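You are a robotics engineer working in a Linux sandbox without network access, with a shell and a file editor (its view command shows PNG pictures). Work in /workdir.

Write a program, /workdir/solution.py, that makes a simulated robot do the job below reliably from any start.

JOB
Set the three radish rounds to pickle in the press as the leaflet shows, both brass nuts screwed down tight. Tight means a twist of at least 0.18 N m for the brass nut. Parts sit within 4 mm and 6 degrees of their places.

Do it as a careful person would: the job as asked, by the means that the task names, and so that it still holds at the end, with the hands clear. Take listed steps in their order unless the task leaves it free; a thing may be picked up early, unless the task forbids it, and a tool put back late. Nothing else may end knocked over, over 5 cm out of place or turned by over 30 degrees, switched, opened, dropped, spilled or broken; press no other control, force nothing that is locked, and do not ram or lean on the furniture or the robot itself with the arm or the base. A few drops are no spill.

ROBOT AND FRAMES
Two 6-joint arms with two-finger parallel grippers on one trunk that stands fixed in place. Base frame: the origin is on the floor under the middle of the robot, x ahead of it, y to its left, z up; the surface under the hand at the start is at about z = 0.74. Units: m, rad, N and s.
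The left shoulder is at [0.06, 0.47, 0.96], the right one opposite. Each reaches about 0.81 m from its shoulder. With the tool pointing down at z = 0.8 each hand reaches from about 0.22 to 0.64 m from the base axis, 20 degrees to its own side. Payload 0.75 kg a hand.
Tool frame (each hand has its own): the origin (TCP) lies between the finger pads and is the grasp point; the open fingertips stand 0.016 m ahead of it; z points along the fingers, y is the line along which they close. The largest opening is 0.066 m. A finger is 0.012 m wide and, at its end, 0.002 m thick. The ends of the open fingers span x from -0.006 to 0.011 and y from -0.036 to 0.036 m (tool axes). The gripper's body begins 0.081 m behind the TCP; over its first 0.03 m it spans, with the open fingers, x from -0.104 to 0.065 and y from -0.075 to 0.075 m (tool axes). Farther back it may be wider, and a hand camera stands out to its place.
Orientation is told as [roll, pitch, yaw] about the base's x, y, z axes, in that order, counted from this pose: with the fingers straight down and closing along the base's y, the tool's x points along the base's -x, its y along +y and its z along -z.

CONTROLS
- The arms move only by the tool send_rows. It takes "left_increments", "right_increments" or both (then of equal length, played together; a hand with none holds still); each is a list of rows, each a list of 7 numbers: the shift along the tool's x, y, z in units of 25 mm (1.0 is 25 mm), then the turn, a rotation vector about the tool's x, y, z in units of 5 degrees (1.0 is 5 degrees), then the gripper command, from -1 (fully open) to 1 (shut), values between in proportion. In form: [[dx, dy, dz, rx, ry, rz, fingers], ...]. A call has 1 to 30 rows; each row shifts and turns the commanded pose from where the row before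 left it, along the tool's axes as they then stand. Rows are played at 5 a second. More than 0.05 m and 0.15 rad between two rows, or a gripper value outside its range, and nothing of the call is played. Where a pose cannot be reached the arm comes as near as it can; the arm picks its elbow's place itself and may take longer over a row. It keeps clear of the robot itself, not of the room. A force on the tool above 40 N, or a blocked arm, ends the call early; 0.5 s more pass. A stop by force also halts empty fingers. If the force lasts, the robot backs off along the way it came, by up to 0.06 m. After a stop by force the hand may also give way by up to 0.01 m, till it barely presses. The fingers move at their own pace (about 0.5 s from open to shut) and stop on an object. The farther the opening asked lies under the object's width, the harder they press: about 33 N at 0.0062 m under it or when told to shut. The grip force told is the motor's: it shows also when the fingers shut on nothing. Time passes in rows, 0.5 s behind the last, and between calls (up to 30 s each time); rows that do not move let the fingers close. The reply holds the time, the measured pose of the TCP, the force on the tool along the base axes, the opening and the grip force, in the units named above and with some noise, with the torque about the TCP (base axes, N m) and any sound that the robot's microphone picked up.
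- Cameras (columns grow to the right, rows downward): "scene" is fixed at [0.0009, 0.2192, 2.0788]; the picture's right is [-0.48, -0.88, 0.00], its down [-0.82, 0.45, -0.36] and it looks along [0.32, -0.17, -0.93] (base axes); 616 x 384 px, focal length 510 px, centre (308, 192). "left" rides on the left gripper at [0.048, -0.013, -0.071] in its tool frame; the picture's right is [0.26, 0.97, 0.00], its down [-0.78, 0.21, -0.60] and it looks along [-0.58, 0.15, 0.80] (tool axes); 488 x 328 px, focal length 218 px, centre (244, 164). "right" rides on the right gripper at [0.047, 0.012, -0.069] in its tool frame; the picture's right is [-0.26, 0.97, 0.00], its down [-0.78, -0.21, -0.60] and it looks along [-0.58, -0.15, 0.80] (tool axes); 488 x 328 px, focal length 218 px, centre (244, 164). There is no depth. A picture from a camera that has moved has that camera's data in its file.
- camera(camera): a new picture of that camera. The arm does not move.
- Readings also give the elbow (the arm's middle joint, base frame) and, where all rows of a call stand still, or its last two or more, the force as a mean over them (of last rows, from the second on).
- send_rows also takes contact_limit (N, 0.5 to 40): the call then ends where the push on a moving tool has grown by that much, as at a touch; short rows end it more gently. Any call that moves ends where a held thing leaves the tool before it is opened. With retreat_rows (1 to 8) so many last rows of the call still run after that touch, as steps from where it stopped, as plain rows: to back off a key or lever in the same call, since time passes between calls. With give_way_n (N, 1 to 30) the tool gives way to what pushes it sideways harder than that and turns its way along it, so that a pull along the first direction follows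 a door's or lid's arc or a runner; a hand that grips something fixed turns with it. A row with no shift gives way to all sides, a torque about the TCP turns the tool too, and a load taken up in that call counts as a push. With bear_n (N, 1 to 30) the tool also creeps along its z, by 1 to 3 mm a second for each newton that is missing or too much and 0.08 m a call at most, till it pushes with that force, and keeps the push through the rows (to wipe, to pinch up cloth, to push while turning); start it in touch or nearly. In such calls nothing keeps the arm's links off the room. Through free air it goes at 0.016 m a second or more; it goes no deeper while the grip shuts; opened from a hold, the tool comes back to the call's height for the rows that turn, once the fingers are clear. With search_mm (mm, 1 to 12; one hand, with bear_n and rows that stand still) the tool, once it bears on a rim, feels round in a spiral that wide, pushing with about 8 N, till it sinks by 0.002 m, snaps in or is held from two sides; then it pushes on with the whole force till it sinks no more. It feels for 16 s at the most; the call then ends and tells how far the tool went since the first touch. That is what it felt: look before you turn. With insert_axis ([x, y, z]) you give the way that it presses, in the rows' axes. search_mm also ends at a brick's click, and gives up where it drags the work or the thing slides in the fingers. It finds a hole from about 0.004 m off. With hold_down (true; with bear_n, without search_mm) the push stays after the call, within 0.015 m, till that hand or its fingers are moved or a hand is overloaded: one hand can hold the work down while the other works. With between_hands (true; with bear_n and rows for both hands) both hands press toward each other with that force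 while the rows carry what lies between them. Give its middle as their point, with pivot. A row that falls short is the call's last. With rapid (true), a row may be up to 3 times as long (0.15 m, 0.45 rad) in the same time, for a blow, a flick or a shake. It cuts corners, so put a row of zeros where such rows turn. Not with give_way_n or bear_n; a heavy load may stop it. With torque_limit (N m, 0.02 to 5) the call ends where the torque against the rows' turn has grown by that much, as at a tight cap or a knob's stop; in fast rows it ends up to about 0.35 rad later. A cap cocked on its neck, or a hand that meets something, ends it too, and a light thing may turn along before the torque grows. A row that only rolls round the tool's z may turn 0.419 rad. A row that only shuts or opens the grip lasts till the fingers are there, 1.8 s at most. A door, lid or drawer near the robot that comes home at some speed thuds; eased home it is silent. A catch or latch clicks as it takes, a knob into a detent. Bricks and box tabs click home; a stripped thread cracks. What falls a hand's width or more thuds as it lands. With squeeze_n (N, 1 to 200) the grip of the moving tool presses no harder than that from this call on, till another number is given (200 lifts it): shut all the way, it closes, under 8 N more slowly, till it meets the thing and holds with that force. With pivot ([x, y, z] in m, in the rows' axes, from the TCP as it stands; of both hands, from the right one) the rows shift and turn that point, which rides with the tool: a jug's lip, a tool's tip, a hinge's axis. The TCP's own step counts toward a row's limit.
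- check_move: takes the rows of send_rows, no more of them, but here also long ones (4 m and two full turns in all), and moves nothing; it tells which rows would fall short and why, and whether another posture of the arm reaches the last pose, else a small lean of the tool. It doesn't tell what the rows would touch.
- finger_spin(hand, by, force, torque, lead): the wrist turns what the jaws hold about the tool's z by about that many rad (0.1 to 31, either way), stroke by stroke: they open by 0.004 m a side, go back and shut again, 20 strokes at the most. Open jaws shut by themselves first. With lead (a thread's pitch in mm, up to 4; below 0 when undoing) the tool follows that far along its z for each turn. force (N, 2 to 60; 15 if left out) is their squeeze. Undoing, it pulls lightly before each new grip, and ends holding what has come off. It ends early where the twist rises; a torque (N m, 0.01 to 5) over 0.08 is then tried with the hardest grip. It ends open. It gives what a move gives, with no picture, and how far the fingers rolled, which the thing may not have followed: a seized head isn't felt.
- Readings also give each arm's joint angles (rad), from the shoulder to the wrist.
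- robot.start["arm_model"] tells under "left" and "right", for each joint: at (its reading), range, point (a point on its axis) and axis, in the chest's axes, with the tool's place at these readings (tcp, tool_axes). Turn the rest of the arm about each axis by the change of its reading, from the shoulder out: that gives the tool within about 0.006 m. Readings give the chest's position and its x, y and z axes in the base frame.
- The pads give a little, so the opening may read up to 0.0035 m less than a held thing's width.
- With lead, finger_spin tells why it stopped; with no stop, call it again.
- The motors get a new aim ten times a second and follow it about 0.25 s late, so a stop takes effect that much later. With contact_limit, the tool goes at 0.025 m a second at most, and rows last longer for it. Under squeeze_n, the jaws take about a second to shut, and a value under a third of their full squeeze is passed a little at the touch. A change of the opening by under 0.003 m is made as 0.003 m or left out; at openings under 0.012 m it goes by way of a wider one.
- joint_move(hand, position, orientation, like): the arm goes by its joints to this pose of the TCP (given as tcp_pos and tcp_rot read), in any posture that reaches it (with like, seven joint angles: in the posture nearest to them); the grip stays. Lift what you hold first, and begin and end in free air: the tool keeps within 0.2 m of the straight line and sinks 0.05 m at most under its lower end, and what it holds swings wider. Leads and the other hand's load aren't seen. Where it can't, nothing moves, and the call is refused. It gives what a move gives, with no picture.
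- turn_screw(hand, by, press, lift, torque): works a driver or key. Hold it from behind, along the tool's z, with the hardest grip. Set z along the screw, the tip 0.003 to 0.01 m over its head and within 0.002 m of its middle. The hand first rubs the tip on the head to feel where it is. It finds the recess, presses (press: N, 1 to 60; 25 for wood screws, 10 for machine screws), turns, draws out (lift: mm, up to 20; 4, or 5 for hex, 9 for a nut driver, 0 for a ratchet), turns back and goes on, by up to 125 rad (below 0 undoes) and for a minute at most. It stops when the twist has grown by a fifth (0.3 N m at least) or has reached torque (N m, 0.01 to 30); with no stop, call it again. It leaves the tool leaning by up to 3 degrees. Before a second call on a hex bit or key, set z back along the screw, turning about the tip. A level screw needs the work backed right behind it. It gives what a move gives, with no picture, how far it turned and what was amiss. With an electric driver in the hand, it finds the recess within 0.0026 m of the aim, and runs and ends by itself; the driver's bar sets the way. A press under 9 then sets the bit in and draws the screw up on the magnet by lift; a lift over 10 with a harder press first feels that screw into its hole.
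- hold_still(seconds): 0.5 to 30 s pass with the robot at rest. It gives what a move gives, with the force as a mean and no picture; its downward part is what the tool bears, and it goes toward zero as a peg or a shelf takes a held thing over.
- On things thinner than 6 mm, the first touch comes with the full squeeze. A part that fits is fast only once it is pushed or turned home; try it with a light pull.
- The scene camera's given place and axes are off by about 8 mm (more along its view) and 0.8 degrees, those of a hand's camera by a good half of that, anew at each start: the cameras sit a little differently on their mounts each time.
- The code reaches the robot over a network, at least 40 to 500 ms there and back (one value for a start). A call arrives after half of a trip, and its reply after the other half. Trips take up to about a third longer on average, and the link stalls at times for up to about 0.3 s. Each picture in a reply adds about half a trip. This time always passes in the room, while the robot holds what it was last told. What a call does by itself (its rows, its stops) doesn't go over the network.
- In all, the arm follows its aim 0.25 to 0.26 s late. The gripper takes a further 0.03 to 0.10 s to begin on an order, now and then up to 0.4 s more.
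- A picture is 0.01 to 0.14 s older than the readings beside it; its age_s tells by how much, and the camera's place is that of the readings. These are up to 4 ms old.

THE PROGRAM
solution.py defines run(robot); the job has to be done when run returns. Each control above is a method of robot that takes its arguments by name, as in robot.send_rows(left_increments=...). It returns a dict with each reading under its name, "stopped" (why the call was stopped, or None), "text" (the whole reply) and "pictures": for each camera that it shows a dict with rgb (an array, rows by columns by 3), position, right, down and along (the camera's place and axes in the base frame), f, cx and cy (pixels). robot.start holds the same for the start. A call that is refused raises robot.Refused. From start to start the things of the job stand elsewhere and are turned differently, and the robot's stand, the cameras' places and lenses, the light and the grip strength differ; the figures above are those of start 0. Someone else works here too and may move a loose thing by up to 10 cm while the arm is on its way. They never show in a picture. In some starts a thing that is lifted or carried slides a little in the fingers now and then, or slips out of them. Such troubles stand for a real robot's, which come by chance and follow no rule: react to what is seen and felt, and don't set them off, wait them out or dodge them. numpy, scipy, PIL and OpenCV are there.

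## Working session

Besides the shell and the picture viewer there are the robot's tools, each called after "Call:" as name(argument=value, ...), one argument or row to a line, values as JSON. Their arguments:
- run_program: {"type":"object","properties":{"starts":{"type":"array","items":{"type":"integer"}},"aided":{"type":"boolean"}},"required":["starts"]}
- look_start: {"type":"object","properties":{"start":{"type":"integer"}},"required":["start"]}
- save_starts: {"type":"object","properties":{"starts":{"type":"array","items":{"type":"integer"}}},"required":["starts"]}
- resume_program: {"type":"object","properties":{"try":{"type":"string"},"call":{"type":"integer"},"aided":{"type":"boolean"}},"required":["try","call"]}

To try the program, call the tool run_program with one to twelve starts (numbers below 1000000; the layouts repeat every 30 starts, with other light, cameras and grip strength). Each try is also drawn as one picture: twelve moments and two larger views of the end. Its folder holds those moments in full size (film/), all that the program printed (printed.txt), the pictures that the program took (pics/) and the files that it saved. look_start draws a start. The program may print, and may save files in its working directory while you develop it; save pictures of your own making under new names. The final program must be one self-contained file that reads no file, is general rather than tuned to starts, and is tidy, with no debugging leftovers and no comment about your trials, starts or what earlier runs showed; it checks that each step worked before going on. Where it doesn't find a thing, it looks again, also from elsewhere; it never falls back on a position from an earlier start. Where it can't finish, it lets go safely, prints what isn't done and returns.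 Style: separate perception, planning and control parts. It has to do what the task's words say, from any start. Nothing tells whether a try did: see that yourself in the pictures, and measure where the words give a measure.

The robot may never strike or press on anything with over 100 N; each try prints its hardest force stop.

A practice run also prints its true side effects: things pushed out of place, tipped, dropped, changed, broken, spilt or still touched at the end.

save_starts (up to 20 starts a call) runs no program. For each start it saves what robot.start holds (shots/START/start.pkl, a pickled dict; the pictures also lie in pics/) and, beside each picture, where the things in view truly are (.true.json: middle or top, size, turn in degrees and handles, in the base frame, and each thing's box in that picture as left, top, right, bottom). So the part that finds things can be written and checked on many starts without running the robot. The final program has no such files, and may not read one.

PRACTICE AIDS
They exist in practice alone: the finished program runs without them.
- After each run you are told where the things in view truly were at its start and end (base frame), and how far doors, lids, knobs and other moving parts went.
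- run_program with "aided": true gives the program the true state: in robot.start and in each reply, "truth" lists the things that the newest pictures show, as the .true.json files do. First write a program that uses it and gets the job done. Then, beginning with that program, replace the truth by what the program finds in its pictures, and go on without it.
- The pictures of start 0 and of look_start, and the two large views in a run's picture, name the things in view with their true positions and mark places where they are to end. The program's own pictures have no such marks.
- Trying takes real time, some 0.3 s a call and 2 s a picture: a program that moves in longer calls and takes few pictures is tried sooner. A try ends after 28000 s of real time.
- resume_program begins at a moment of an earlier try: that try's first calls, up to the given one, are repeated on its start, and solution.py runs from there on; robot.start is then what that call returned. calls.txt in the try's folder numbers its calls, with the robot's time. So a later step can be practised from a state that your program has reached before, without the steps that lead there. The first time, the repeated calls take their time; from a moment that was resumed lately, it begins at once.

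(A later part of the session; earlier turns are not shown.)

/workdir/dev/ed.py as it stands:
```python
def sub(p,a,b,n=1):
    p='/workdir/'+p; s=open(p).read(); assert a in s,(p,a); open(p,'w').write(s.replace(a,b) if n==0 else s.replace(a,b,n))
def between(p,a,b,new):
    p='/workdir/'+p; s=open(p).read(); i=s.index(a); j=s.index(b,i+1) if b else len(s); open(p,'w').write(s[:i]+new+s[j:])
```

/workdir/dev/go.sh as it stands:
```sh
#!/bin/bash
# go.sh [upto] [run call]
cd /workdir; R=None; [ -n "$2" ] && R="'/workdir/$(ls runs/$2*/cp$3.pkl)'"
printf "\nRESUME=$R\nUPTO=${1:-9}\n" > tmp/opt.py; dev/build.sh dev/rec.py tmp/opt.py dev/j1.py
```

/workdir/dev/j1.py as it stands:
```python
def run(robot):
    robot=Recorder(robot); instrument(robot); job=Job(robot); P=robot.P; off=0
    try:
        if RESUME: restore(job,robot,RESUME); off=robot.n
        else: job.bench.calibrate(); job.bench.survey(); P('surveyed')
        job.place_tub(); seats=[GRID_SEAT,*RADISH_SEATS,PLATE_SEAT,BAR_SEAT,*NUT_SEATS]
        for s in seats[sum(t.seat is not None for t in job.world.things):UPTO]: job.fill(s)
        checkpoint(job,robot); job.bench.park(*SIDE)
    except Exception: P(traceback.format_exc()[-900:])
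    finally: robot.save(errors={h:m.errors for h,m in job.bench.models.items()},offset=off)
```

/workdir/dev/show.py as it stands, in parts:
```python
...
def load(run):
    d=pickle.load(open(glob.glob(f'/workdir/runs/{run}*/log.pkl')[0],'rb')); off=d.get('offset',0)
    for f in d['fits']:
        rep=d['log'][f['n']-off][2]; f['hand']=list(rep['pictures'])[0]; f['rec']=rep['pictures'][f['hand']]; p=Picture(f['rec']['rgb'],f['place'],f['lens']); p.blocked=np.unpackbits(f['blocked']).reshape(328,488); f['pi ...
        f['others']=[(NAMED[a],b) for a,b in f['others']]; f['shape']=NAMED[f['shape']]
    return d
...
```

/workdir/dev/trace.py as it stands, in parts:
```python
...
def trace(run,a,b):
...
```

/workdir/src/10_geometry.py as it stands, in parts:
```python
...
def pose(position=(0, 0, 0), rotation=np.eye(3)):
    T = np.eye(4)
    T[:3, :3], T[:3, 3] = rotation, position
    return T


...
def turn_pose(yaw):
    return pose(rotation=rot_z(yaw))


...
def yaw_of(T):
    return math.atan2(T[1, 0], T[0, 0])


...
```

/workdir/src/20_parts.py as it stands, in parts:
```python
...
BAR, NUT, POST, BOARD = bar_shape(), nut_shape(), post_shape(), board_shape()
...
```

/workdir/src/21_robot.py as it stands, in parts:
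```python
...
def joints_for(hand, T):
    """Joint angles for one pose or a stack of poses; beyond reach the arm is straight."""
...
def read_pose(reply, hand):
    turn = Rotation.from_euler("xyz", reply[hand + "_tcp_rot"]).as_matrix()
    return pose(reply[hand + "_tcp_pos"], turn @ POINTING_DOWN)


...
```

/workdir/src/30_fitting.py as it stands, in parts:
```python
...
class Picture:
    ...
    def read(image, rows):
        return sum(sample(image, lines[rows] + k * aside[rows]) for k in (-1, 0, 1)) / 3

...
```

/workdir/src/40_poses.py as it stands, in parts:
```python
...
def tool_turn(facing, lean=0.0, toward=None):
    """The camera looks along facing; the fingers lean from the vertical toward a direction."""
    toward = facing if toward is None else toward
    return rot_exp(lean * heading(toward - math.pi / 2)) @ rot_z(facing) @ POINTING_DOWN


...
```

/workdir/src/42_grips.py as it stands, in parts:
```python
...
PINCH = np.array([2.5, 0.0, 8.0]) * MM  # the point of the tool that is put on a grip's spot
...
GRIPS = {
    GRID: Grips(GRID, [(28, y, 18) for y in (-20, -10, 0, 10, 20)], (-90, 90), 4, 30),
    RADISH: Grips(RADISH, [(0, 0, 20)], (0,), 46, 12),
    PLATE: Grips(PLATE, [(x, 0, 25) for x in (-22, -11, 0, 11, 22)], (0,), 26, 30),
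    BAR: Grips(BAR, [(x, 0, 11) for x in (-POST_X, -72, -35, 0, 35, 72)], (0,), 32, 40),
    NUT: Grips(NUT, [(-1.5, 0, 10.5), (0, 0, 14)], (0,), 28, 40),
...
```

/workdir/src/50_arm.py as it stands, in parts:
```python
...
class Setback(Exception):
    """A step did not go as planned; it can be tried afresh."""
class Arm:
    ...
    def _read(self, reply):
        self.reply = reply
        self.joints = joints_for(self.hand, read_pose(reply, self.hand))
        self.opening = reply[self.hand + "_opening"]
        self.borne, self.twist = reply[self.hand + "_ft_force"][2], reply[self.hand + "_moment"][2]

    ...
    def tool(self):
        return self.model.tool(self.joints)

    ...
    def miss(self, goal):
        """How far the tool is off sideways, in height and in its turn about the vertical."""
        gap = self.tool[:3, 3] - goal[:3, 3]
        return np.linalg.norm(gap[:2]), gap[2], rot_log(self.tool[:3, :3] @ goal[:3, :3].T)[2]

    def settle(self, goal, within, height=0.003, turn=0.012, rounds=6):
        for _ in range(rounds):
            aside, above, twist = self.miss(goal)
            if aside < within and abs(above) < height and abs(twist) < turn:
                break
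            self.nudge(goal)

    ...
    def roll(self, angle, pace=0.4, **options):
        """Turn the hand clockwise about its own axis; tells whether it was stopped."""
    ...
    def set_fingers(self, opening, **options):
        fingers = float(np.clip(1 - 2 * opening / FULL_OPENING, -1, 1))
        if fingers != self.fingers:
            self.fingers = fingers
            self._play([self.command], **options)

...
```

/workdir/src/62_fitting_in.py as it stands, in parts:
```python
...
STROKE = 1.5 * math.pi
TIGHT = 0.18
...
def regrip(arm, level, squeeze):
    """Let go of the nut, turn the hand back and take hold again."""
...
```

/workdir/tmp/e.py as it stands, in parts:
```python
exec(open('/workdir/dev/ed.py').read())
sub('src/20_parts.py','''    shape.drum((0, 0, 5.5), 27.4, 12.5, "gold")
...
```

```bash
cd /workdir; cat src/32_survey.py src/20_parts.py
```

```text
# ======================================================================================
# Perception: finding things on the table
# ======================================================================================

BACK = 0.715  # the work area ends this far ahead
HOLD_DOUBT = spread(np.array([2.5, 1.0, 3.0]), np.array([1.5, 3.0, 1.5]))  # along the tool's axes


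class Raster:
    """Square cells over the work area; rows run along x and columns along y."""

    ORIGIN, EXTENT = np.array([0.12, -0.66]), np.array([0.72, 1.32])

    def __init__(self, cell):
        self.cell = cell
        self.shape = tuple(np.round(self.EXTENT / cell).astype(int))

    def points(self, z):
        cells = np.dstack(np.indices(self.shape))
        return np.dstack([self.ORIGIN + (cells + 0.5) * self.cell, np.full(self.shape, z)])

    def cells(self, points):
        cells = ((points[..., :2] - self.ORIGIN) / self.cell).astype(np.int32)
        return cells[..., 0].clip(0, self.shape[0] - 1), cells[..., 1].clip(0, self.shape[1] - 1)

    def hull(self, points):
        cells = (points[:, :2] - self.ORIGIN) / self.cell - 0.5
        return cv2.convexHull(np.round(cells[:, ::-1]).astype(np.int32))

    def resampled(self, image):
        return cv2.resize(image.astype(np.float32), self.shape[::-1], interpolation=cv2.INTER_NEAREST)

    def disc(self, radius):
        return cv2.getStructuringElement(cv2.MORPH_ELLIPSE, (2 * round(radius / self.cell) + 1,) * 2)


def ramp(values, low, high):
    return np.clip((values - low) / (high - low), 0, 1).astype(np.float32)


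class TopView:
    """A picture laid flat on the table, with its colours told relative to the table's."""

    RASTER, LEVEL = Raster(0.003), TABLE_Z + 0.014

    def __init__(self, picture):
        self.picture = picture
        self.points = self.RASTER.points(self.LEVEL)
        pixels = picture.project(np.eye(4), self.points)
        self.seen = sample(picture.blocked, pixels) == 0
        logs = np.log(sample(cv2.GaussianBlur(picture.rgb, (0, 0), 0.7), pixels) + 8)
        colours = np.dstack([logs[..., 0] - logs[..., 1], logs[..., 2] - logs[..., 1], logs[..., 1]])
        middle = (np.abs(self.points[..., :2] - [0.49, 0]) < [0.2, 0.33]).all(2) & self.seen
        pale = colours[middle & (colours[..., 2] > 4.5) & (colours[..., 0] < 0.04)]
        table = np.median(pale, axis=0) if len(pale) else np.zeros(3)
        red, blue, light = np.moveaxis(colours - table, 2, 0)
        self.whiteness = (blue + light).astype(np.float32)
        self.classes = {
            "brown": ramp(red, 0.14, 0.26) * ramp(-light, 0.1, 0.22),
            "green": ramp(-red, 0.2, 0.35) * ramp(-blue, 0.15, 0.3),
            "tan": ramp(red - blue, 0.1, 0.25) * ramp(light, -0.45, -0.3) * ramp(red, -0.06, 0),
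            "gold": ramp(-blue, 0.33, 0.5) * ramp(red, -0.2, -0.05) * ramp(light, -0.8, -0.55),
            "blue": ramp(blue - red, 0.18, 0.3) * ramp(blue, 0.02, 0.12),
        }
        painted = (np.abs(red) < 0.085) & (np.abs(blue) < 0.11) & (np.abs(light + 0.15) < 0.5)
        wooden = (np.abs(red - 0.1) < 0.1) & (np.abs(blue + 0.2) < 0.2) & (np.abs(light) < 0.35)
        smooth = np.hypot(*np.gradient(self.whiteness)) < 0.035
        self.table = (painted | wooden & (self.points[..., 1] < 0)) & smooth & self.seen
        self.top = self._table_top(painted & self.seen)
        reach = np.min([np.linalg.norm(self.points[..., :2] - s[:2], axis=2)
                        for s in SHOULDER.values()], axis=0)
        self.area = (self.top > 0) & self.seen & (reach < 0.80) & (self.points[..., 0] < 0.76)

    def _table_top(self, painted):
        """The hull of the broad patches that have the table's colour."""
        painted = cv2.morphologyEx(painted.astype(np.uint8), cv2.MORPH_OPEN, self.RASTER.disc(0.012))
        _, labels, stats, _ = cv2.connectedComponentsWithStats(painted)
        broad = self.points[(painted > 0) & (stats[labels, cv2.CC_STAT_AREA] > 600)]
        top = np.zeros_like(painted)
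        return cv2.fillConvexPoly(top, self.RASTER.hull(broad), 1) if len(broad) else top

    def _mean(self, image, stencil):
        stencil = stencil.astype(np.float32) / stencil.sum()
        seen = self.seen.astype(np.float32)
        return cv2.filter2D(image * seen, -1, stencil) / np.maximum(cv2.filter2D(seen, -1, stencil), 0.6)

    def _scores(self, shape, yaw):
        """How well the shape, so turned, matches at each cell."""
        half = math.ceil((shape.size[0] / 2 + 0.03) / self.RASTER.cell)
        offsets = (np.dstack(np.indices((2 * half + 1,) * 2)) - half) * self.RASTER.cell
        local = offsets @ rot_z(yaw)[:2, :2]
        outside = ((np.abs(local) - shape.size[:2] / 2).max(2) if shape.symmetry
                   else np.linalg.norm(local, axis=2) - shape.size[0] / 2)
        inside, ring = outside < -0.002, (outside > 0.003) & (outside < 0.012)
        if shape is RADISH:
            sector = np.arctan2(local[..., 1], local[..., 0]) // (math.pi / 3)
            around = np.sort([self._mean(self.whiteness, ring & (sector == k)) for k in range(-3, 3)], 0)
            contrast = self._mean(self.whiteness, inside) - (around[-1] + around[-2]) / 2
            return 4 * np.minimum(contrast, self._mean(self.whiteness, inside) + 0.2)
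        if shape is TUB:
            inside &= (np.abs(local) > [0.09, 0.046]).any(2)
        image = self.classes[CUE_NAMES[shape.cue[0]]]
        return self._mean(image, inside) - self._mean(image, ring)

    def candidates(self, shape, count):
        """Where the shape may lie, the most likely first, as points at LEVEL and turns."""
        yaws = np.arange(0, shape.symmetry or 0.01, math.pi / 24)
        scores = np.array([self._scores(shape, yaw) for yaw in yaws])
        best, found = scores.max(0) * self.area, []
        while len(found) < count and best.max() > 0.22:
            cell = np.unravel_index(best.argmax(), best.shape)
            found.append((self.points[cell], yaws[scores[:, cell[0], cell[1]].argmax()]))
            best[np.linalg.norm(self.points - self.points[cell], axis=2) < 0.7 * shape.size[1]] = 0
        return found


class Thing:
    """A part on the table; seat is its pose along the tub's axes once it is in place."""

    def __init__(self, shape, T=None):
        self.shape, self.pose, self.seat = shape, T, None

    @property
    def position(self):
        return self.pose[:3, 3]


def resting_doubt(shape, shift_mm, turn_deg):
    """Covariance of a thing that lies flat; a round one may lean on the board's edge."""
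    height, tilt = (1.5, 0.6) if shape.symmetry else (3.0, 5.0)
    return spread(np.array([shift_mm, shift_mm, height]), np.array([tilt, tilt, turn_deg]))


def fit_in_hand(picture, shape, tool, hold, widths):
    """Fit a held thing; a wider search is believed only if it does clearly better."""
    doubt, best = carried(HOLD_DOUBT, tool, tool @ hold), None
    for width in widths:
        sighting = fit(picture, shape, tool @ hold, width ** 2 * doubt)
        if best is None or sighting.count > 1.08 * best.count + 3:
            best = sighting
        if best.support > 0.92:
            break
    return best


class World:
    """Where the parts are, where the table is bare, and where other things stand."""

    def __init__(self):
        self.tub, self.grid, self.plate = Thing(TUB), Thing(GRID), Thing(PLATE)
        self.bar, self.board = Thing(BAR), Thing(BOARD)
        self.radishes, self.nuts = [Thing(RADISH) for _ in range(3)], [Thing(NUT) for _ in range(2)]
        self.things = [self.tub, self.board, self.grid, self.plate, self.bar, *self.radishes, *self.nuts]
        self.bare = self.clutter = None

    def others(self, *excluded):
        return [(t.shape, t.pose) for t in self.things if t.pose is not None and t not in excluded]

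    def missing(self):
        return [t for t in self.things if t.pose is None and t is not self.board]

    def loose_within(self, points, *excluded):
        """The parts, not yet in place, that reach into the hull of these points; nearest first."""
        def outline(corners):
            return cv2.convexHull(np.float32(corners[:, :2] / MM))

        loose = [t for t in self.things[2:] if t.seat is None and t not in excluded and
                 cv2.intersectConvexConvex(outline(points), outline(apply(t.pose, t.shape.corners)))[0]]
        return sorted(loose, key=lambda t: np.linalg.norm(t.position - points.mean(0)))

    def place(self, thing, T):
        """Set the pose of a thing; the tub takes its contents along."""
        thing.pose = T
        for seated in self.things:
            if thing is self.tub and seated.seat is not None:
                seated.pose = T @ seated.seat

    def level_under(self, point, *excluded):
        """Height of whatever a thing with its middle over this point would rest on."""
        tops = [(T[2, 3], shape.top_at(apply(inverse(T), point)))
                for shape, T in self.others(*excluded) if shape.symmetry]
        return max((base + top for base, top in tops if top), default=TABLE_Z)

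    def resting(self, thing):
        """A thing's pose without the tilt and the height that one viewpoint has made out."""
        level = TABLE_Z if thing.shape in (TUB, BOARD) else self.level_under(thing.position, thing)
        return flat_pose(*thing.position[:2], yaw_of(thing.pose), level)

    def lay_flat(self, thing):
        self.place(thing, self.resting(thing))

    def _confirm(self, view, thing, point, yaw):
        """Fit the thing at a candidate place; None if the picture does not bear it out."""
        eye, shape = view.picture.place[:3, 3], thing.shape
        level = TABLE_Z if shape in (TUB, BOARD) else self.level_under(point, thing)
        top = level + shape.centres[0, 2] + shape.slabs[0, 2]
        x, y, _ = eye + (point - eye) * (eye[2] - top) / (eye[2] - point[2])
        sighting = fit(view.picture, shape, flat_pose(x, y, yaw, level),
                       resting_doubt(shape, 6, 4), self.others(thing), tries=2)
        return sighting if sighting.support > 0.45 and sighting.count >= 12 else None

    def search(self, picture, wanted):
        """Find those of the wanted things that have no pose."""
        view = TopView(picture)
        for shape in dict.fromkeys(t.shape for t in wanted if t.pose is None):
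            kin = [t for t in self.things if t.shape is shape]
            for point, yaw in view.candidates(shape, len(kin) + 2):
                thing = next((t for t in kin if t.pose is None and t in wanted), None)
                sighting = thing and self._confirm(view, thing, point, yaw)
                if sighting and all(np.linalg.norm((t.pose - sighting.pose)[:2, 3]) > 0.7 * shape.size[0]
                                    for t in kin if t.pose is not None):
                    thing.pose = sighting.pose

    def renew(self, picture):
        """Drop the poses that the picture does not bear out, and search for those things."""
        for thing in self.things:
            if thing.pose is not None and thing.seat is None:
                sighting = fit(picture, thing.shape, thing.pose, resting_doubt(thing.shape, 5, 3),
                               self.others(thing), tries=1)
                if sighting.support < 0.45 or sighting.count < 12:
                    thing.pose = None
                elif np.abs(apply(sighting.pose - thing.pose, thing.shape.corners)).max() > 0.006:
                    thing.pose = sighting.pose
        self.search(picture, self.things)
        if self.tub.pose is not None:
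            self.place(self.tub, self.tub.pose)

    def chart(self, picture):
        """Take what is neither table nor one of the parts for clutter to be kept clear of."""
        view = TopView(picture)
        parts, eye = np.zeros_like(view.top), picture.place[:3, 3]
        for shape, T in self.others():
            corners = apply(T, shape.corners)
            thrown = eye + (corners - eye) * (eye[2] - view.LEVEL) / (eye[2] - corners[:, 2:])
            cv2.fillConvexPoly(parts, view.RASTER.hull(np.vstack([corners, thrown])), 1)
        ahead = view.points[..., 0]
        clutter = ~view.table & ((view.top > 0) | (ahead > 0.36))
        clutter = cv2.morphologyEx(clutter.astype(np.uint8), cv2.MORPH_CLOSE, view.RASTER.disc(0.006))
        clutter[cv2.dilate(parts, view.RASTER.disc(0.012)) > 0] = 0
        clutter = cv2.morphologyEx(clutter, cv2.MORPH_OPEN, view.RASTER.disc(0.015))
        depth = cv2.distanceTransform(clutter, cv2.DIST_L2, 3) * view.RASTER.cell
        # One picture gives no heights: broad things count as taller, and the back as a wall.
        self.clutter = np.maximum(clutter * (TABLE_Z + 0.055 + 0.3 * depth), TABLE_Z + 1.5 * (ahead - BACK))
        self.bare = (view.top > 0) & (self.clutter <= TABLE_Z)


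def scene_picture(record, correction=np.eye(4)):
    return Picture(record["rgb"], correction @ told_place(record), told_lens(record))


def scene_correction(record, rough_tub, tub):
    """The motion of the scene camera that makes it agree with the hands about the tub."""
    picture = scene_picture(record)
    doubt = carried(spread(np.array([8, 8, 20]), 0.8), picture.place, rough_tub)
    seen = fit(picture, TUB, rough_tub, doubt / 4 + resting_doubt(TUB, 3, 1)).pose
    level = flat_pose(*seen[:2, 3], yaw_of(seen), seen[2, 3])
    return flat_pose(*tub[:2, 3], yaw_of(tub)) @ inverse(level)


# ======================================================================================
# Models: the parts (sizes in mm, origin in the middle of the underside, x lengthwise)
# ======================================================================================

# Kinds of edge: of a block, of a drum, of a patch, of one that shows only from near, and a line.
CORNER, OUTLINE, MARK, FINE_MARK, RIDGE = range(5)

# A cue, reckoned from the logarithms of the colours, is high on the thing.
CUES = {
    "blue": lambda r, g, b: np.clip(b - (r + g) / 2, -0.3, 1.0),
    "brown": lambda r, g, b: np.clip(r - g, 0.0, 0.5),
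    "green": lambda r, g, b: np.clip(g - (r + b) / 2, 0.1, 0.7),
    "bright green": lambda r, g, b: np.clip(1.14 * g - 0.36 * r - 0.43 * b, 1.5, 3.0),
    "tan": lambda r, g, b: np.clip(np.minimum(r - 0.3 * g - 0.7 * b, 0.85 - 1.5 * (r - g)), 0.03, 0.5),
    "gold": lambda r, g, b: np.clip(np.minimum(0.5 * r + 0.3 * g - 0.8 * b, 3 * g - 2 * r - b), 0.2, 1.0),
    "white": lambda r, g, b: np.clip(0.3 * r + 1.2 * b, 5.0, 9.0),
    "dark": lambda r, g, b: -0.4 * (r + g) - 0.2 * b,
    "mirror": lambda r, g, b: 0 * r,
}
POST_X = 108.3
CUE_NAMES = list(CUES)
SLAB_AXES = np.array([[1, 0, 0], [0, 1, 0], [0, 0, 1], [1, 1, 0], [1, -1, 0]], float)
SLAB_AXES /= np.linalg.norm(SLAB_AXES, axis=1, keepdims=True)


def rectangle(length, width, spacing, margin=1.5):
    """Points round a rectangle, and their outward normals."""
    points, normals = [], []
    for (nx, ny), (reach, span) in zip(((1, 0), (0, 1), (-1, 0), (0, -1)),
                                       itertools.cycle(((length, width), (width, length)))):
        run = max(span / 2 - margin, 0)
        for along in np.linspace(-run, run, 1 + round(2 * run / spacing)):
            points.append((nx * reach / 2 - ny * along, ny * reach / 2 + nx * along, 0))
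            normals.append((nx, ny, 0))
    return np.array(points, float), np.array(normals, float)


def circle(diameter, count):
    normals = np.array([heading(2 * math.pi * k / count) for k in range(count)])
    return normals * diameter / 2, normals


class Shape:
    """Upright blocks and drums, with the edges by which a camera can place them."""

    def __init__(self, name, symmetry):
        self.name = name
        self.symmetry = symmetry  # turn about z that leaves it the same; 0 if it is round
        self.centres, self.slabs, self.footprints, self._edges = [], [], [], []

    def line(self, points, tangents, face, other, cue, kind, solid=-1):
        tags = np.tile([CUE_NAMES.index(cue), kind, solid], (len(points), 1))
        columns = np.broadcast_arrays(points * MM, tangents, face, other)
        self._edges.append(np.hstack([*columns, tags]))

    def _solid(self, at, height, slabs, corners, walls, ring, cue, kind):
        at, index = np.array(at, float), len(self.centres)
        self.centres.append((at + UP * height / 2) * MM)
        self.slabs.append(np.array(slabs) * MM)
        self.footprints.append(np.vstack([corners + at, corners + at + UP * height]) * MM)
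        if cue is None:
            return
        points, normals = ring
        for level, face in ((0, -UP), (height, UP)):
            self.line(points + at + UP * level, np.cross(UP, normals), face, normals, cue, kind, index)
        rise = np.arange(2.5, height - 2, 3.5)[:, None] * UP
        for k, corner in enumerate(corners):
            self.line(corner + at + rise, UP, walls[k], walls[(k + 1) % len(walls)], cue, kind, index)

    def block(self, at, length, width, height, cue=None, spacing=4):
        corners = np.array([[1, 1, 0], [-1, 1, 0], [-1, -1, 0], [1, -1, 0]]) * [length, width, 0]
        slabs = length / 2, width / 2, height / 2, length + width, length + width
        self._solid(at, height, slabs, corners / 2, circle(1, 4)[1],
                    rectangle(length, width, spacing), cue, CORNER)

    def drum(self, at, diameter, height, cue=None):
        ring = circle(diameter, 36)
        corners = ring[0] @ rot_z(math.pi / 36).T
        slabs = np.array([diameter, diameter, height, diameter, diameter]) / 2
        self._solid(at, height, slabs, corners, ring[1], ring, cue, OUTLINE)

    def patch(self, at, ring, cue, kind=MARK):
        """The border of a level patch on the first solid; the cue falls along the ring's normals."""
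        self.line(ring[0] + at, np.cross(UP, ring[1]), UP, ring[1], cue, kind, 0)

    def top_at(self, point):
        """Height of the highest broad face over a point; 0 beside the shape."""
        within = (np.abs(point - self.centres) < self.slabs[:, :3])[:, :2].all(1)
        within &= self.slabs[:, :2].min(1) > 0.008
        return max((self.centres[:, 2] + self.slabs[:, 2])[within], default=0.0)

    def finish(self):
        table = np.vstack(self._edges)
        self.point, self.tangent, self.face, self.other = np.split(table[:, :12], 4, axis=1)
        self.cue, self.kind, self.solid = table[:, 12:].astype(int).T
        self.centres, self.slabs = np.array(self.centres), np.array(self.slabs)
        self.corners = np.vstack(self.footprints) if self.footprints else self.point
        self.size = np.r_[np.ptp(self.corners[:, :2], axis=0), self.corners[:, 2].max()]
        return self


def tub_shape():
    shape = Shape("tub", math.pi)
    shape.block((0, 0, 0), 250, 116, 14, "brown", spacing=5)
    shape.block((0, 0, 14), 171, 82, 8)
    for side in (-1, 1):
        shape.block((0, side * 43, 14), 178, 3.5, 52)
        shape.block((side * 87.3, 0, 14), 3.5, 89, 52)
        for bottom, top, diameter in ((14, 87, 18), (87, 117.3, 7)):
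            shape.drum((side * POST_X, 0, bottom), diameter, top - bottom)
        shape.patch((side * POST_X, 0, 87), circle(18, 20), "mirror")
        shape.patch((side * POST_X, 0, 117.3), circle(6.1, 10), "mirror", FINE_MARK)
    points, normals = rectangle(174.2, 85.5, 4, margin=7)
    shape.line(points + UP * 65.2, np.cross(UP, normals), UP, normals, "blue", RIDGE)
    return shape.finish()


def grid_shape():
    shape = Shape("grid", math.pi)
    shape.block((0, 0, 0), 166, 78, 5, "green", spacing=3)
    for side in (-1, 1):
        shape.block((side * 28, 0, 5), 4, 72, 18, "green", spacing=3)
    points, normals = circle(5, 4)
    for bay, x, y in itertools.product((-56, 0, 56), (-13, 0, 13), (-24, -8, 8, 24)):
        shape.patch((bay + x, y, 5), (points, -normals), "bright green", FINE_MARK)
    return shape.finish()


def radish_shape():
    shape = Shape("radish round", 0)
    shape.drum((0, 0, 0), 46, 22)
    shape.patch((0, 0, 22), circle(44.4, 48), "white")
    return shape.finish()


def plate_shape():
    shape = Shape("plate", math.pi)
    shape.block((0, 0, 0), 164, 76, 10, "tan", spacing=3)
    shape.block((0, 0, 10), 70, 26, 30, "tan", spacing=3)
    return shape.finish()


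def bar_shape():
    shape = Shape("bar", math.pi)
    shape.block((0, 0, 0), 250, 32, 16, "brown", spacing=3)
    for side in (-1, 1):
        shape.patch((side * POST_X, 0, 16), circle(9.5, 16), "mirror")
    return shape.finish()


def nut_shape():
    shape = Shape("nut", 0)
    shape.drum((0, 0, 2.3), 27.7, 13.2, "gold")
    shape.patch((0, 0, 16.3), circle(8.9, 20), "dark")
    return shape.finish()


def post_shape():
    shape = Shape("post", 0)
    shape.drum((0, 0, 14), 18, 73, "mirror")
    return shape.finish()


def board_shape():
    shape = Shape("cutting board", math.pi)
    shape.block((0, 0, 0), 200, 66, 6, "blue")
    return shape.finish()


TUB, GRID, RADISH, PLATE = tub_shape(), grid_shape(), radish_shape(), plate_shape()
BAR, NUT, POST, BOARD = bar_shape(), nut_shape(), post_shape(), board_shape()
POST_PLACES = [pose((side * POST_X * MM, 0, 0)) for side in (-1, 1)]
```

```bash
cd /workdir; cut -c1-260 runs/030_start21/dev.txt | grep -v "   fit" | tail -70
```

```text
[455 709s]    roll 0.03 moved [ 0.1 -0.1  0.1] q6 -2.35 lag 0.028 F [-4.4, -2.6, -0.2] M 0.19 open 27.4 |  [] | true [(array([  -3., -108.,  106.]), -20.0, 0), -91.0, ([0.83, 0.846], 0)]
[456 710s]    roll 0.03 moved [0.2 0.  0. ] q6 -2.32 lag 0.03 F [-2.0, -0.4, -0.3] M 0.22 open 27.4 |  [] | true [(array([  -3., -108.,  106.]), -20.0, 0), -91.0, ([0.83, 0.846], 0)]
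[457 711s]    roll 0.03 moved [ 0.2 -0.1 -0. ] q6 -2.3 lag 0.031 F [-0.9, -2.3, -1.0] M 0.22 open 27.4 |  [] | true [(array([  -3., -108.,  106.]), -20.0, 0), -91.0, ([0.83, 0.846], 0)]
[458 712s]    roll 0.03 moved [ 0.1  0.1 -0.2] q6 -2.28 lag 0.034 F [0.2, -0.1, 0.1] M 0.25 open 27.4 |  [] | true [(array([  -3., -108.,  106.]), -20.0, 0), -91.0, ([0.83, 0.846], 0)]
[459 713s]    roll 0.03 moved [ 0.  -0.1  0.1] q6 -2.25 lag 0.028 F [-2.4, -1.2, -0.3] M 0.22 open 27.4 |  [] | true [(array([  -3., -108.,  106.]), -20.0, 0), -91.0, ([0.83, 0.846], 0)]
[460 714s]    roll 0.03 moved [0.3 0.  0. ] q6 -2.23 lag 0.034 F [-0.8, -2.0, 0.0] M 0.27 open 27.4 |  [] | true [(array([  -3., -108.,  106.]), -20.0, 0), -91.0, ([0.83, 0.846], 0)]
[461 715s]    roll 0.03 moved [ 0.4 -0.5 -0.1] q6 -2.2 lag 0.03 F [2.0, 0.0, 2.8] M 0.27 open 27.4 |  [] | true [(array([  -3., -108.,  106.]), -21.0, 0), -91.0, ([0.83, 0.846], 0)]
[462 716s]    roll 0.03 moved [ 0.2 -0.1  0. ] q6 -2.18 lag 0.035 F [1.7, 0.6, 2.2] M 0.25 open 27.4 |  [] | true [(array([  -3., -108.,  106.]), -21.0, 0), -91.0, ([0.83, 0.846], 0)]
[463 716s]    roll 0.03 moved [ 0.3 -0.3  0.4] q6 -2.14 lag 0.019 F [-2.9, -3.6, -0.5] M 0.04 open 27.0 |  [] | true [(array([  -3., -108.,  106.]), -21.0, 0), -91.0, ([0.83, 0.846], 0)]
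[464 717s]    roll 0.03 moved [ 0.2 -0.1 -0. ] q6 -2.13 lag 0.031 F [-1.9, -1.4, 0.0] M 0.12 open 27.0 |  [] | true [(array([  -3., -108.,  106.]), -21.0, 0), -91.0, ([0.83, 0.846], 0)]
[465 718s]    fingers 40 -> 39.9 0.0
[470 723s]   SEAT est [ 0.2 -0.3 -1.9] true [(array([-108. ,    1.1,  107.2]), 0)]
[470 723s] CARRY nut right lean -8 merit 3.6 [ 402.  -256.3] -> [285. -55.]
[474 739s]    settle r 0 [ 1.9  2.8 -0.3] 
[476 740s]    fingers 44 -> 43.7 0.1
[477 741s]    settle r 1 [1.2 0.2 5.9] 
[480 745s]    descend r 3 [ 1.2  0.9 -0.5] False
[481 746s]    fingers 0 -> 28.1 28.9
[491 761s]    descend r 4 [ 2.1 14.6 -5.2] True
[492 762s]    fingers 42 -> 42.2 0.0
[496 766s] CARRY nut left lean 0 merit 4.5 [283.  -53.5] -> nut 2 screwed tight
[501 782s]    settle l 0 [1.2 0.3 4.9] 
[503 784s]    fingers 44 -> 43.7 0.1
[503 784s]    settle l 0 [2.  0.  5.7] 
[506 788s]    descend l 3 [ 1.5 -0.9 -5.5] False
[507 789s]    fingers 0 -> 28.1 28.4
[517 801s]    settle l 3 [ 0.6  1.  -0.6] 
[518 801s]    settle l 0 [ 0.3  1.6 -1.2] 
[521 804s]    settle l 3 [ 0.7 -0.4 -1.7] 
[525 809s]    descend l 4 [1.1 5.7 1.7] True
[527 813s]    fingers 40 -> 40.3 0.1
[531 820s]    settle l 3 [ 1.2  1.1 -0.1] 
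[532 821s]    fingers 0 -> 28.1 13.5
[534 825s]    fingers 40 -> 39.5 0.1
[538 831s]    settle l 3 [1.1 0.7 1.7] 
[539 832s]    fingers 0 -> 27.7 13.7
[541 838s]    fingers 40 -> 39.5 0.1
[542 841s]    settle l 0 [ 1.3  0.9 -0. ] 
[543 842s]    fingers 0 -> 27.7 13.1
[545 846s]    fingers 40 -> 39.5 0.1
[547 850s]    settle l 1 [0.2 0.4 5.5] 
[548 852s]    fingers 0 -> 27.7 13.9
[550 856s]    fingers 40 -> 39.5 0.1
[552 860s]    settle l 1 [1.  1.2 5.1] 
[553 861s]    fingers 0 -> 27.7 13.9
[555 865s]    fingers 40 -> 39.9 0.1
[556 868s]    settle l 0 [ 1.2 -0.9  0. ] 
[557 869s]    fingers 0 -> 28.1 14.6
[559 873s]    fingers 40 -> 39.9 0.0
[562 878s]    settle l 2 [ 0.5  0.5 -0.1] 
[563 879s]    fingers 0 -> 27.7 13.8
[565 883s]    fingers 40 -> 39.5 0.1
[566 886s]    settle l 0 [1.1 0.2 0. ] 
[567 888s]    fingers 0 -> 27.7 13.6
[568 889s]    roll 4.71 moved [-2.6 -7.5 -0. ] q6 -2.03 lag 0.005 F [4.6, -6.5, -0.8] M -0.06 open 26.6 | stopped in row 3 (left hand): the torque grew by the amount asked; the commanded pose is n [] | true [(array([  3., 108., 106.]), -31.0, 0), -91.0, ([0.83
[569 891s]    fingers 40 -> 40.3 0.0
[573 895s]    settle l 3 [ 4.3  0.5 17.2] 
[574 896s]    fingers 0 -> 27.4 29.0
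[575 896s]    roll 0.03 moved [-0.1 -0.3 -0. ] q6 -2.35 lag 0.033 F [-0.4, 1.2, -0.4] M -0.04 open 27.4 |  [] | true [(array([  3., 108., 106.]), -31.0, 0), -91.0, ([0.83, 0.846], 0)]
[576 897s]    roll 0.03 moved [ 0.  -0.1  0. ] q6 -2.33 lag 0.036 F [-0.5, -0.2, -0.7] M 0.13 open 27.0 |  [] | true [(array([  3., 108., 106.]), -31.0, 0), -91.0, ([0.83, 0.846], 0)]
[577 898s]    roll 0.03 moved [-0.  -0.5 -0.1] q6 -2.3 lag 0.035 F [2.4, -3.0, 5.0] M 0.04 open 27.0 |  [] | true [(array([  3., 108., 106.]), -31.0, 0), -91.0, ([0.83, 0.846], 0)]
[578 899s]    roll 0.03 moved [-0.5 -0.4  0.1] q6 -2.28 lag 0.036 F [1.7, -3.2, 1.9] M 0.15 open 26.6 |  [] | true [(array([  3., 108., 106.]), -31.0, 0), -91.0, ([0.83, 0.846], 0)]
[579 900s]    roll 0.03 moved [-0.2 -0.3  0. ] q6 -2.25 lag 0.036 F [2.8, -2.8, 1.4] M 0.06 open 26.6 |  [] | true [(array([  3., 108., 106.]), -31.0, 0), -91.0, ([0.83, 0.846], 0)]
[580 900s]    roll 0.03 moved [-0.1 -0.6 -0.1] q6 -2.22 lag 0.034 F [0.8, -1.2, 0.0] M 0.12 open 26.2 |  [] | true [(array([  3., 108., 106.]), -31.0, 0), -91.0, ([0.83, 0.846], 0)]
[581 901s]    roll 0.03 moved [-0.  -0.2 -0. ] q6 -2.21 lag 0.043 F [3.4, -4.3, 2.3] M 0.15 open 26.2 |  [] | true [(array([  3., 108., 106.]), -31.0, 0), -91.0, ([0.83, 0.846], 0)]
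[582 902s]    roll 0.03 moved [-0.2 -0.3  0. ] q6 -2.18 lag 0.042 F [3.5, -3.8, 3.0] M 0.21 open 26.2 |  [] | true [(array([  3., 108., 106.]), -31.0, 0), -91.0, ([0.83, 0.846], 0)]
[583 903s]    roll 0.03 moved [-0.2 -0.   0.1] q6 -2.16 lag 0.044 F [3.5, -5.7, 4.3] M 0.25 open 26.2 |  [] | true [(array([  3., 108., 106.]), -31.0, 0), -91.0, ([0.83, 0.846], 0)]
[584 904s]    roll 0.03 moved [-0.1 -0.3 -0. ] q6 -2.13 lag 0.044 F [4.3, -4.6, 3.3] M 0.26 open 26.2 |  [] | true [(array([  3., 108., 106.]), -32.0, 0), -91.0, ([0.83, 0.846], 0)]
[585 905s]    fingers 40 -> 40.3 0.0
[590 910s]   SEAT est [-0.2  0.1  0.7] true [(array([108. ,  -1.1, 107.2]), 0)]
```

```bash
cd /workdir; cat dev/trace.py; python - <<'E'
import pickle
d=pickle.load(open('runs/030_start21/log.pkl','rb'))
off=d['offset']
for i,(n,kw,r) in enumerate(d['log']):
    if r.get('stopped'): print(i+off, r['text'][:900]); print()
E
python dev/trace.py 030 566 576
```

```text
exec(open('/workdir/dev/lib.py').read())
def trace(run,a,b):
    d=pickle.load(open(glob.glob(f'/workdir/runs/{run}*/log.pkl')[0],'rb')); off=d.get('offset',0); cmd={h:read_pose(d['log'][0][2],h) for h in SIDE}; last={}
    for n,(name,kw,rep) in enumerate(d['log']):
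        n+=off
        for h in SIDE:
            if name=='joint_move' and kw['hand']==h: cmd[h]=pose(kw['position'],Rotation.from_euler('xyz',kw['orientation']).as_matrix()@POINTING_DOWN)
            elif name=='send_rows' and h+'_increments' in kw:
                for r in kw[h+'_increments']: cmd[h]=nudged(cmd[h],np.r_[np.array(r[:3])*.025,np.radians(r[3:6])*5])
            elif not(name=='finger_spin' and kw['hand']==h): continue
            q=joints_for(h,read_pose(rep,h)); c=joints_for(h,cmd[h]); T=forward(h,q+d['errors'][h][:6])
            if a<=n<=b and h in last: print(n,h[0],len(kw.get(h+'_increments',[])),'daim',((c-last[h][0])*1e3).round().astype(int),'dq',((q-last[h][1])*1e3).round().astype(int),'lag',((c-q)*1e3).round().astype(int),(T[:3,3]*1e3).round(1),'F',np.round(rep[h+'_ft_force']).astype(int),rep['stopped'] or '')
            last[h]=(c,q)
if __name__=='__main__': trace(sys.argv[1],int(sys.argv[2]),int(sys.argv[3]))
448 t: 702.7
left_tcp_pos: [0.2721, 0.5931, 1.0464]
left_tcp_rot: [-0.04, -0.021, -0.033]
left_ft_force: [0.7, 0.9, 0.8]
left_moment: [0.03, -0.01, -0.02]
left_opening: 0.0661
left_gripper_force: 0.1
left_joint angles: [-0.562, -0.372, 0.0, 1.993, 0.044, 1.525, -0.599]
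left_elbow: [0.015, 0.4407, 1.261]
right_tcp_pos: [0.4764, -0.129, 0.8697]
right_tcp_rot: [-0.021, -0.065, 2.908]
right_ft_force: [5.9, 3.9, -0.4]
right_moment: [0.0, 0.03, -0.18]
right_opening: 0.0274
right_gripper_force: 11.7
right_joint angles: [0.663, 0.763, 0.0, 1.035, 0.065, 1.368, -2.258]
right_elbow: [0.257, -0.3159, 1.1361]
right joints allow a turn about the tool's z of: [5.236, -0.698]
chest position: [0.0003, -0.0001, 0.9602]
chest axes: [[1.0, 0.0, -0.0001], [0.0, 1.0, 0.0], [0.0001, 0.0, 1.0]]
stopped in row 2 (right hand): the torque grew by the amount asked; the commanded pose is now the measured one

568 t: 888.9
left_tcp_pos: [0.4709, 0.0868, 0.8642]
left_tcp_rot: [0.005, 0.047, 1.302]
left_ft_force: [4.6, -6.5, -0.8]
left_moment: [0.0, 0.0, -0.06]
left_opening: 0.0266
left_gripper_force: 9.2
left_joint angles: [0.735, 0.84, 0.0, 0.908, 0.045, 1.377, 2.026]
left_elbow: [0.2548, 0.2938, 1.116]
right_tcp_pos: [0.2636, -0.5885, 1.0476]
right_tcp_rot: [0.084, 0.009, -0.136]
right_ft_force: [0.0, 0.1, -0.2]
right_moment: [0.0, -0.03, 0.02]
right_opening: 0.0661
right_gripper_force: 0.1
right_joint angles: [-0.588, -0.379, 0.0, 1.997, 0.072, 1.569, -0.454]
right_elbow: [0.014, -0.4392, 1.261]
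left joints allow a turn about the tool's z of: [5.061, -0.873]
chest position: [0.0003, -0.0003, 0.9602]
chest axes: [[1.0, 0.0, -0.0001], [0.0, 1.0, 0.0002], [0.0001, -0.0002, 1.0]]
stopped in row 3 (left hand): the torque grew by the amount asked; the commanded pose is now the measured one

566 l 12 daim [   0    0    0    0    0 4715] dq [   0    0   -2   -1    2 4704] lag [  2 -15  -1  15  -6   9] [475.4  98.4 863.4] F [-1  1  0] 
567 l 1 daim [0 0 0 0 0 0] dq [ 0  3  2 -1 -6 10] lag [  2 -17  -3  16   0  -1] [475.8  98.3 861.2] F [-2  1 -1] 
568 l 12 daim [    0     0     0     0     0 -4711] dq [  10    1   -1    9  -14 -327] lag [   -8   -18    -2     7    14 -4386] [473.1  90.7 861.2] F [ 5 -6 -1] stopped in row 3 (left hand): the torque grew by the amount asked; the commanded pose is now the measured one
569 l 1 daim [0 0 0 0 0 0] dq [ 0 -1  5 -1 -9 11] lag [   -8   -17    -6     7    23 -4397] [473.8  90.3 860.6] F [ 2 -3  0] 
570 l 1 daim [  0   0   0   0   0 317] dq [ -3   2  -6  -8  20 317] lag [   -5   -19    -1    15     4 -4397] [474.1  94.5 861.3] F [ 2 -2 -1] 
571 l 2 daim [ -3   9 -28  -3  21  11] dq [-3 -3 -5 -3 14 26] lag [   -6    -7   -24    15    10 -4413] [474.5  96.9 864.3] F [-2  4  0] 
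572 l 2 daim [  0   7 -11  -1   1 -13] dq [ 0  1  1  0 -7 -2] lag [   -6    -1   -36    14    18 -4424] [475.1  96.2 863.1] F [ 2 -2  0] 
573 l 2 daim [-1  6 -9 -4  0 -6] dq [  0   1  -4   5  -6 -10] lag [   -6     4   -41     5    24 -4421] [476.   93.9 863.8] F [ 2 -3  2] 
574 l 1 daim [0 0 0 0 0 0] dq [ 0  0 -1 -1  1  0] lag [   -7     4   -40     6    23 -4420] [475.9  93.9 863.8] F [0 2 0] 
575 l 1 daim [  0   0   0   0   0 -25] dq [ -1  -1   3   3  -3 -22] lag [   -6     5   -43     2    26 -4423] [475.7  93.6 863.8] F [0 1 0] 
576 l 1 daim [  0   0   0   0   0 -25] dq [  0   3  -6   0   6 -22] lag [   -6     2   -36     3    20 -4426] [475.7  93.6 863.8] F [ 0  0 -1] 
```

```bash
cd /workdir; python - <<'E'
exec(open('/workdir/dev/ed.py').read())
sub('dev/trace.py',"            q=joints_for(h,read_pose(rep,h)); c=","            if rep.get('stopped'): cmd[h]=read_pose(rep,h)\n            q=joints_for(h,read_pose(rep,h)); c=")
E
python dev/trace.py 030 564 586;  python dev/trace.py 030 446 464
```

```text
564 l 12 daim [    0     0     0     0     0 -4704] dq [   -1     0     2     2    -3 -4694] lag [  1 -17   1  15  -2 -15] [476.1  97.6 862.7] F [ 2 -1  0] 
565 l 1 daim [0 0 0 0 0 0] dq [ -1  -2   4   1   2 -13] lag [  2 -15  -2  14  -5  -2] [475.3  98.5 862.7] F [ 0 -1  1] 
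566 l 12 daim [   0    0    0    0    0 4715] dq [   0    0   -2   -1    2 4704] lag [  2 -15  -1  15  -6   9] [475.4  98.4 863.4] F [-1  1  0] 
567 l 1 daim [0 0 0 0 0 0] dq [ 0  3  2 -1 -6 10] lag [  2 -17  -3  16   0  -1] [475.8  98.3 861.2] F [-2  1 -1] 
568 l 12 daim [   8   18    2   -7  -14 -326] dq [  10    1   -1    9  -14 -327] lag [0 0 0 0 0 0] [473.1  90.7 861.2] F [ 5 -6 -1] stopped in row 3 (left hand): the torque grew by the amount asked; the commanded pose is now the measured one
569 l 1 daim [0 0 0 0 0 0] dq [ 0 -1  5 -1 -9 11] lag [  0   1  -5   1   9 -11] [473.8  90.3 860.6] F [ 2 -3  0] 
570 l 1 daim [  0   0   0   0   0 317] dq [ -3   2  -6  -8  20 317] lag [  3   0   1   8 -11 -12] [474.1  94.5 861.3] F [ 2 -2 -1] 
571 l 2 daim [  5   1 -14  -1  10  18] dq [-3 -3 -5 -3 14 26] lag [ 10   3  -7  11 -15 -20] [474.5  96.9 864.3] F [-2  4  0] 
572 l 2 daim [  2  -2   6   3  -4 -12] dq [ 0  1  1  0 -7 -2] lag [ 12  -1  -2  14 -13 -31] [475.1  96.2 863.1] F [ 2 -2  0] 
573 l 2 daim [ 2  1  1  3 -5 -5] dq [  0   1  -4   5  -6 -10] lag [ 14  -1   3  13 -12 -26] [476.   93.9 863.8] F [ 2 -3  2] 
574 l 1 daim [0 0 0 0 0 0] dq [ 0  0 -1 -1  1  0] lag [ 14  -1   4  13 -13 -26] [475.9  93.9 863.8] F [0 2 0] 
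575 l 1 daim [  0   0   0   0   0 -25] dq [ -1  -1   3   3  -3 -22] lag [ 14   0   1  10 -10 -28] [475.7  93.6 863.8] F [0 1 0] 
576 l 1 daim [  0   0   0   0   0 -25] dq [  0   3  -6   0   6 -22] lag [ 14  -3   8  11 -16 -31] [475.7  93.6 863.8] F [ 0  0 -1] 
577 l 1 daim [  0   0   0   0   0 -25] dq [  0  -1   3   1  -5 -26] lag [ 14  -2   5  10 -11 -30] [475.7  93.  863.7] F [ 2 -3  5] 
578 l 1 daim [  0   0   0   0   0 -25] dq [  1   0  -1   0   2 -24] lag [ 13  -2   6  10 -13 -31] [475.2  92.6 863.7] F [ 2 -3  2] 
579 l 1 daim [  0   0   0   0   0 -25] dq [  1   0   0  -1  -1 -25] lag [ 12  -2   5  11 -12 -31] [475.1  92.3 863.8] F [ 3 -3  1] 
580 l 1 daim [  0   0   0   0   0 -25] dq [  0   2  -3   2   1 -27] lag [ 12  -3   8   9 -13 -29] [474.9  91.7 863.6] F [ 1 -1  0] 
581 l 1 daim [  0   0   0   0   0 -25] dq [  0  -1   3   1  -3 -16] lag [ 11  -2   5   8 -10 -38] [474.9  91.5 863.6] F [ 3 -4  2] 
582 l 1 daim [  0   0   0   0   0 -25] dq [  1   0   0  -1  -1 -26] lag [ 11  -2   5   9  -9 -37] [474.7  91.2 863.6] F [ 4 -4  3] 
583 l 1 daim [  0   0   0   0   0 -25] dq [  0  -1   2  -1  -2 -23] lag [ 10   0   2  10  -7 -39] [474.6  91.2 863.7] F [ 4 -6  4] 
584 l 1 daim [  0   0   0   0   0 -25] dq [  0   0  -1   1   0 -25] lag [ 10  -1   3   9  -7 -39] [474.4  90.9 863.7] F [ 4 -5  3] 
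585 l 1 daim [0 0 0 0 0 0] dq [ -1   0   2   3   5 -18] lag [ 11   0   0   6 -12 -21] [473.2  91.8 863.1] F [ 0 -1  0] 
586 l 2 daim [-4  0  0  3  4  6] dq [ 1  0  1 -4  9  6] lag [  6   0  -1  13 -17 -20] [471.9  93.6 862.6] F [-1  1  1] 
446 r 12 daim [    0     0     0     0     0 -4707] dq [    0     0     3    -1    -7 -4694] lag [ 1 10  7  1  2 -8] [ 475.1 -118.7  863.1] F [4 2 0] 
447 r 1 daim [0 0 0 0 0 0] dq [  0   1  -1   0   1 -10] lag [1 9 8 1 1 2] [ 475.3 -118.8  862.9] F [0 0 0] 
448 r 12 daim [ -8  -9  -8  -2 -13  92] dq [ -7  -1   0  -1 -11  95] lag [0 0 0 0 0 0] [ 479.8 -120.5  863.3] F [6 4 0] stopped in row 2 (right hand): the torque grew by the amount asked; the commanded pose is now the measured one
449 r 1 daim [0 0 0 0 0 0] dq [  1  -1   3   1   9 -11] lag [-1  1 -3 -1 -9 11] [ 477.3 -121.5  862.9] F [ 1 -1 -1] 
450 r 1 daim [  0   0   0   0   0 -86] dq [  1  -1   1   2   3 -83] lag [ -2   1  -3  -3 -12   8] [ 476.2 -121.3  863.1] F [-1  0 -1] 
451 r 2 daim [ -7  -1   3   9  -5 -18] dq [  0   2   2   5 -10 -18] lag [-9 -2 -2  2 -8  9] [ 476.7 -119.8  861.7] F [4 3 1] 
452 r 2 daim [ -2   1 -11  -1   5  11] dq [ 0 -1  1  4  4 -2] lag [-10   1 -14  -3  -6  22] [ 475.5 -119.9  862. ] F [-3 -2  0] 
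453 r 2 daim [-2 -1 -1 -2 -4  5] dq [ 0  1 -6 -1  2  8] lag [-11  -1 -10  -4 -13  18] [ 476.5 -119.7  862.9] F [-2 -2 -1] 
454 r 1 daim [0 0 0 0 0 0] dq [-1  1 -1  3  1  0] lag [-11  -2  -8  -7 -13  19] [ 476.4 -119.4  862.9] F [-4 -3  0] 
455 r 1 daim [ 0  0  0  0  0 25] dq [ 1 -2  3 -3 -3 17] lag [-12   0 -11  -4 -10  26] [ 476.5 -119.5  863. ] F [-4 -3  0] 
456 r 1 daim [ 0  0  0  0  0 25] dq [ 0  0 -1 -1  0 23] lag [-12  -1 -10  -3 -11  28] [ 476.7 -119.5  863. ] F [-2  0  0] 
457 r 1 daim [ 0  0  0  0  0 25] dq [ 0  1 -3 -1  2 24] lag [-12  -2  -7  -3 -13  29] [ 476.9 -119.6  863. ] F [-1 -2 -1] 
458 r 1 daim [ 0  0  0  0  0 25] dq [ 0  0  1  0 -1 22] lag [-12  -2  -8  -3 -11  32] [ 477.  -119.5  862.8] F [0 0 0] 
459 r 1 daim [ 0  0  0  0  0 25] dq [ 0  0 -1  0  1 31] lag [-11  -3  -7  -3 -13  27] [ 477.  -119.6  862.9] F [-2 -1  0] 
460 r 1 daim [ 0  0  0  0  0 25] dq [ 0  1 -1 -1  0 19] lag [-12  -3  -6  -1 -13  32] [ 477.4 -119.6  862.9] F [-1 -2  0] 
461 r 1 daim [ 0  0  0  0  0 25] dq [-1 -1  2  0 -2 28] lag [-10  -2  -8  -1 -10  29] [ 477.8 -120.1  862.8] F [2 0 3] 
462 r 1 daim [ 0  0  0  0  0 25] dq [ 0  0  0  0 -1 21] lag [-10  -2  -8  -2 -10  33] [ 478.  -120.2  862.8] F [2 1 2] 
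463 r 1 daim [ 0  0  0  0  0 25] dq [ 0  1 -3 -2  3 41] lag [-10  -3  -5   0 -13  17] [ 478.3 -120.5  863.3] F [-3 -4  0] 
464 r 1 daim [ 0  0  0  0  0 25] dq [-1  0 -1  2  0 12] lag [ -8  -3  -5  -2 -14  30] [ 478.5 -120.6  863.2] F [-2 -1  0] 
```

```bash
cd /workdir; python - <<'E'
exec(open('/workdir/dev/ed.py').read())
between('src/50_arm.py','    def roll(self','    @property\n    def rolled','''    def roll(self, angle, pace=0.4, dwell=0, **options):
        """Turn the hand clockwise about its own axis; tells whether it was stopped."""
        count, before = math.ceil(abs(angle) / pace), self.rolled
        rows = [[0.0] * 5 + [turn, self.fingers] for turn in [math.degrees(angle / count) / 5] * count + [0.0] * dwell]
        self._read(self.robot.send_rows(**{self.hand + "_increments": rows}, **options))
        stopped = bool(self.reply["stopped"])
        self.command = self.command @ turn_pose(self.rolled - before if stopped else angle)
        return stopped

''')
between('src/62_fitting_in.py','def regrip(','def screw_on','''def regrip(arm, axis, squeeze, on_pad=0.0):
    """Let go of the nut, turn the hand back and take hold again, so far along the pads."""
    arm.set_fingers(GRIPS[NUT].width + 0.012)
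    arm.roll(-STROKE / 2 - arm.rolled)
    goal = pose(axis, tool_turn(yaw_of(arm.tool) + math.pi)) @ pose((-on_pad, 0, 0))
    arm.settle(goal, 0.0015, 0.0015, rounds=4)
    arm.set_fingers(0.0, squeeze_n=squeeze)
    if abs(arm.opening - GRIPS[NUT].width) > 0.004:
        raise Setback("the nut is not between the fingers")


def wring(arm):
    """Turn in small steps till the pads slip; tells the twist that the nut has held against."""
    start, twists, held = arm.tool, [], 0.0
    while len(twists) < 14 and held < 1.8 * TIGHT and arm.miss(start)[0] < 0.003:
        arm.roll(0.025, dwell=3)
        twists.append(arm.twist)
        held = max(held, sum(twists[-3:]) / 3)
    return held


def run_down(arm, level):
    """Spin the nut with a grip that slips before the tub would turn, then tighten it."""
    axis, twists = np.r_[arm.tool[:2, 3], level], []
    for _ in range(18):
        if arm.roll(STROKE / 2 - arm.rolled, pace=0.17, torque_limit=0.1):
            regrip(arm, axis, 200, PINCH[0])
            twists.append(wring(arm))
            if max(twists) > (1.8 - 0.2 * len(twists)) * TIGHT and twists[-1] > TIGHT:
                return
        else:
            axis[:2] = (axis[:2] + arm.tool[:2, 3]) / 2
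        regrip(arm, axis, 15)
    raise Setback("the nut does not get tight")


''')
E
cat dev/ed.py; dev/go.sh 8 024_start21 389
```

```text
def sub(p,a,b,n=1):
    p='/workdir/'+p; s=open(p).read(); assert a in s,(p,a); open(p,'w').write(s.replace(a,b) if n==0 else s.replace(a,b,n))
def between(p,a,b,new):
    p='/workdir/'+p; s=open(p).read(); i=s.index(a); j=s.index(b,i+1) if b else len(s); open(p,'w').write(s[:i]+new+s[j:])
2197 solution.py
```

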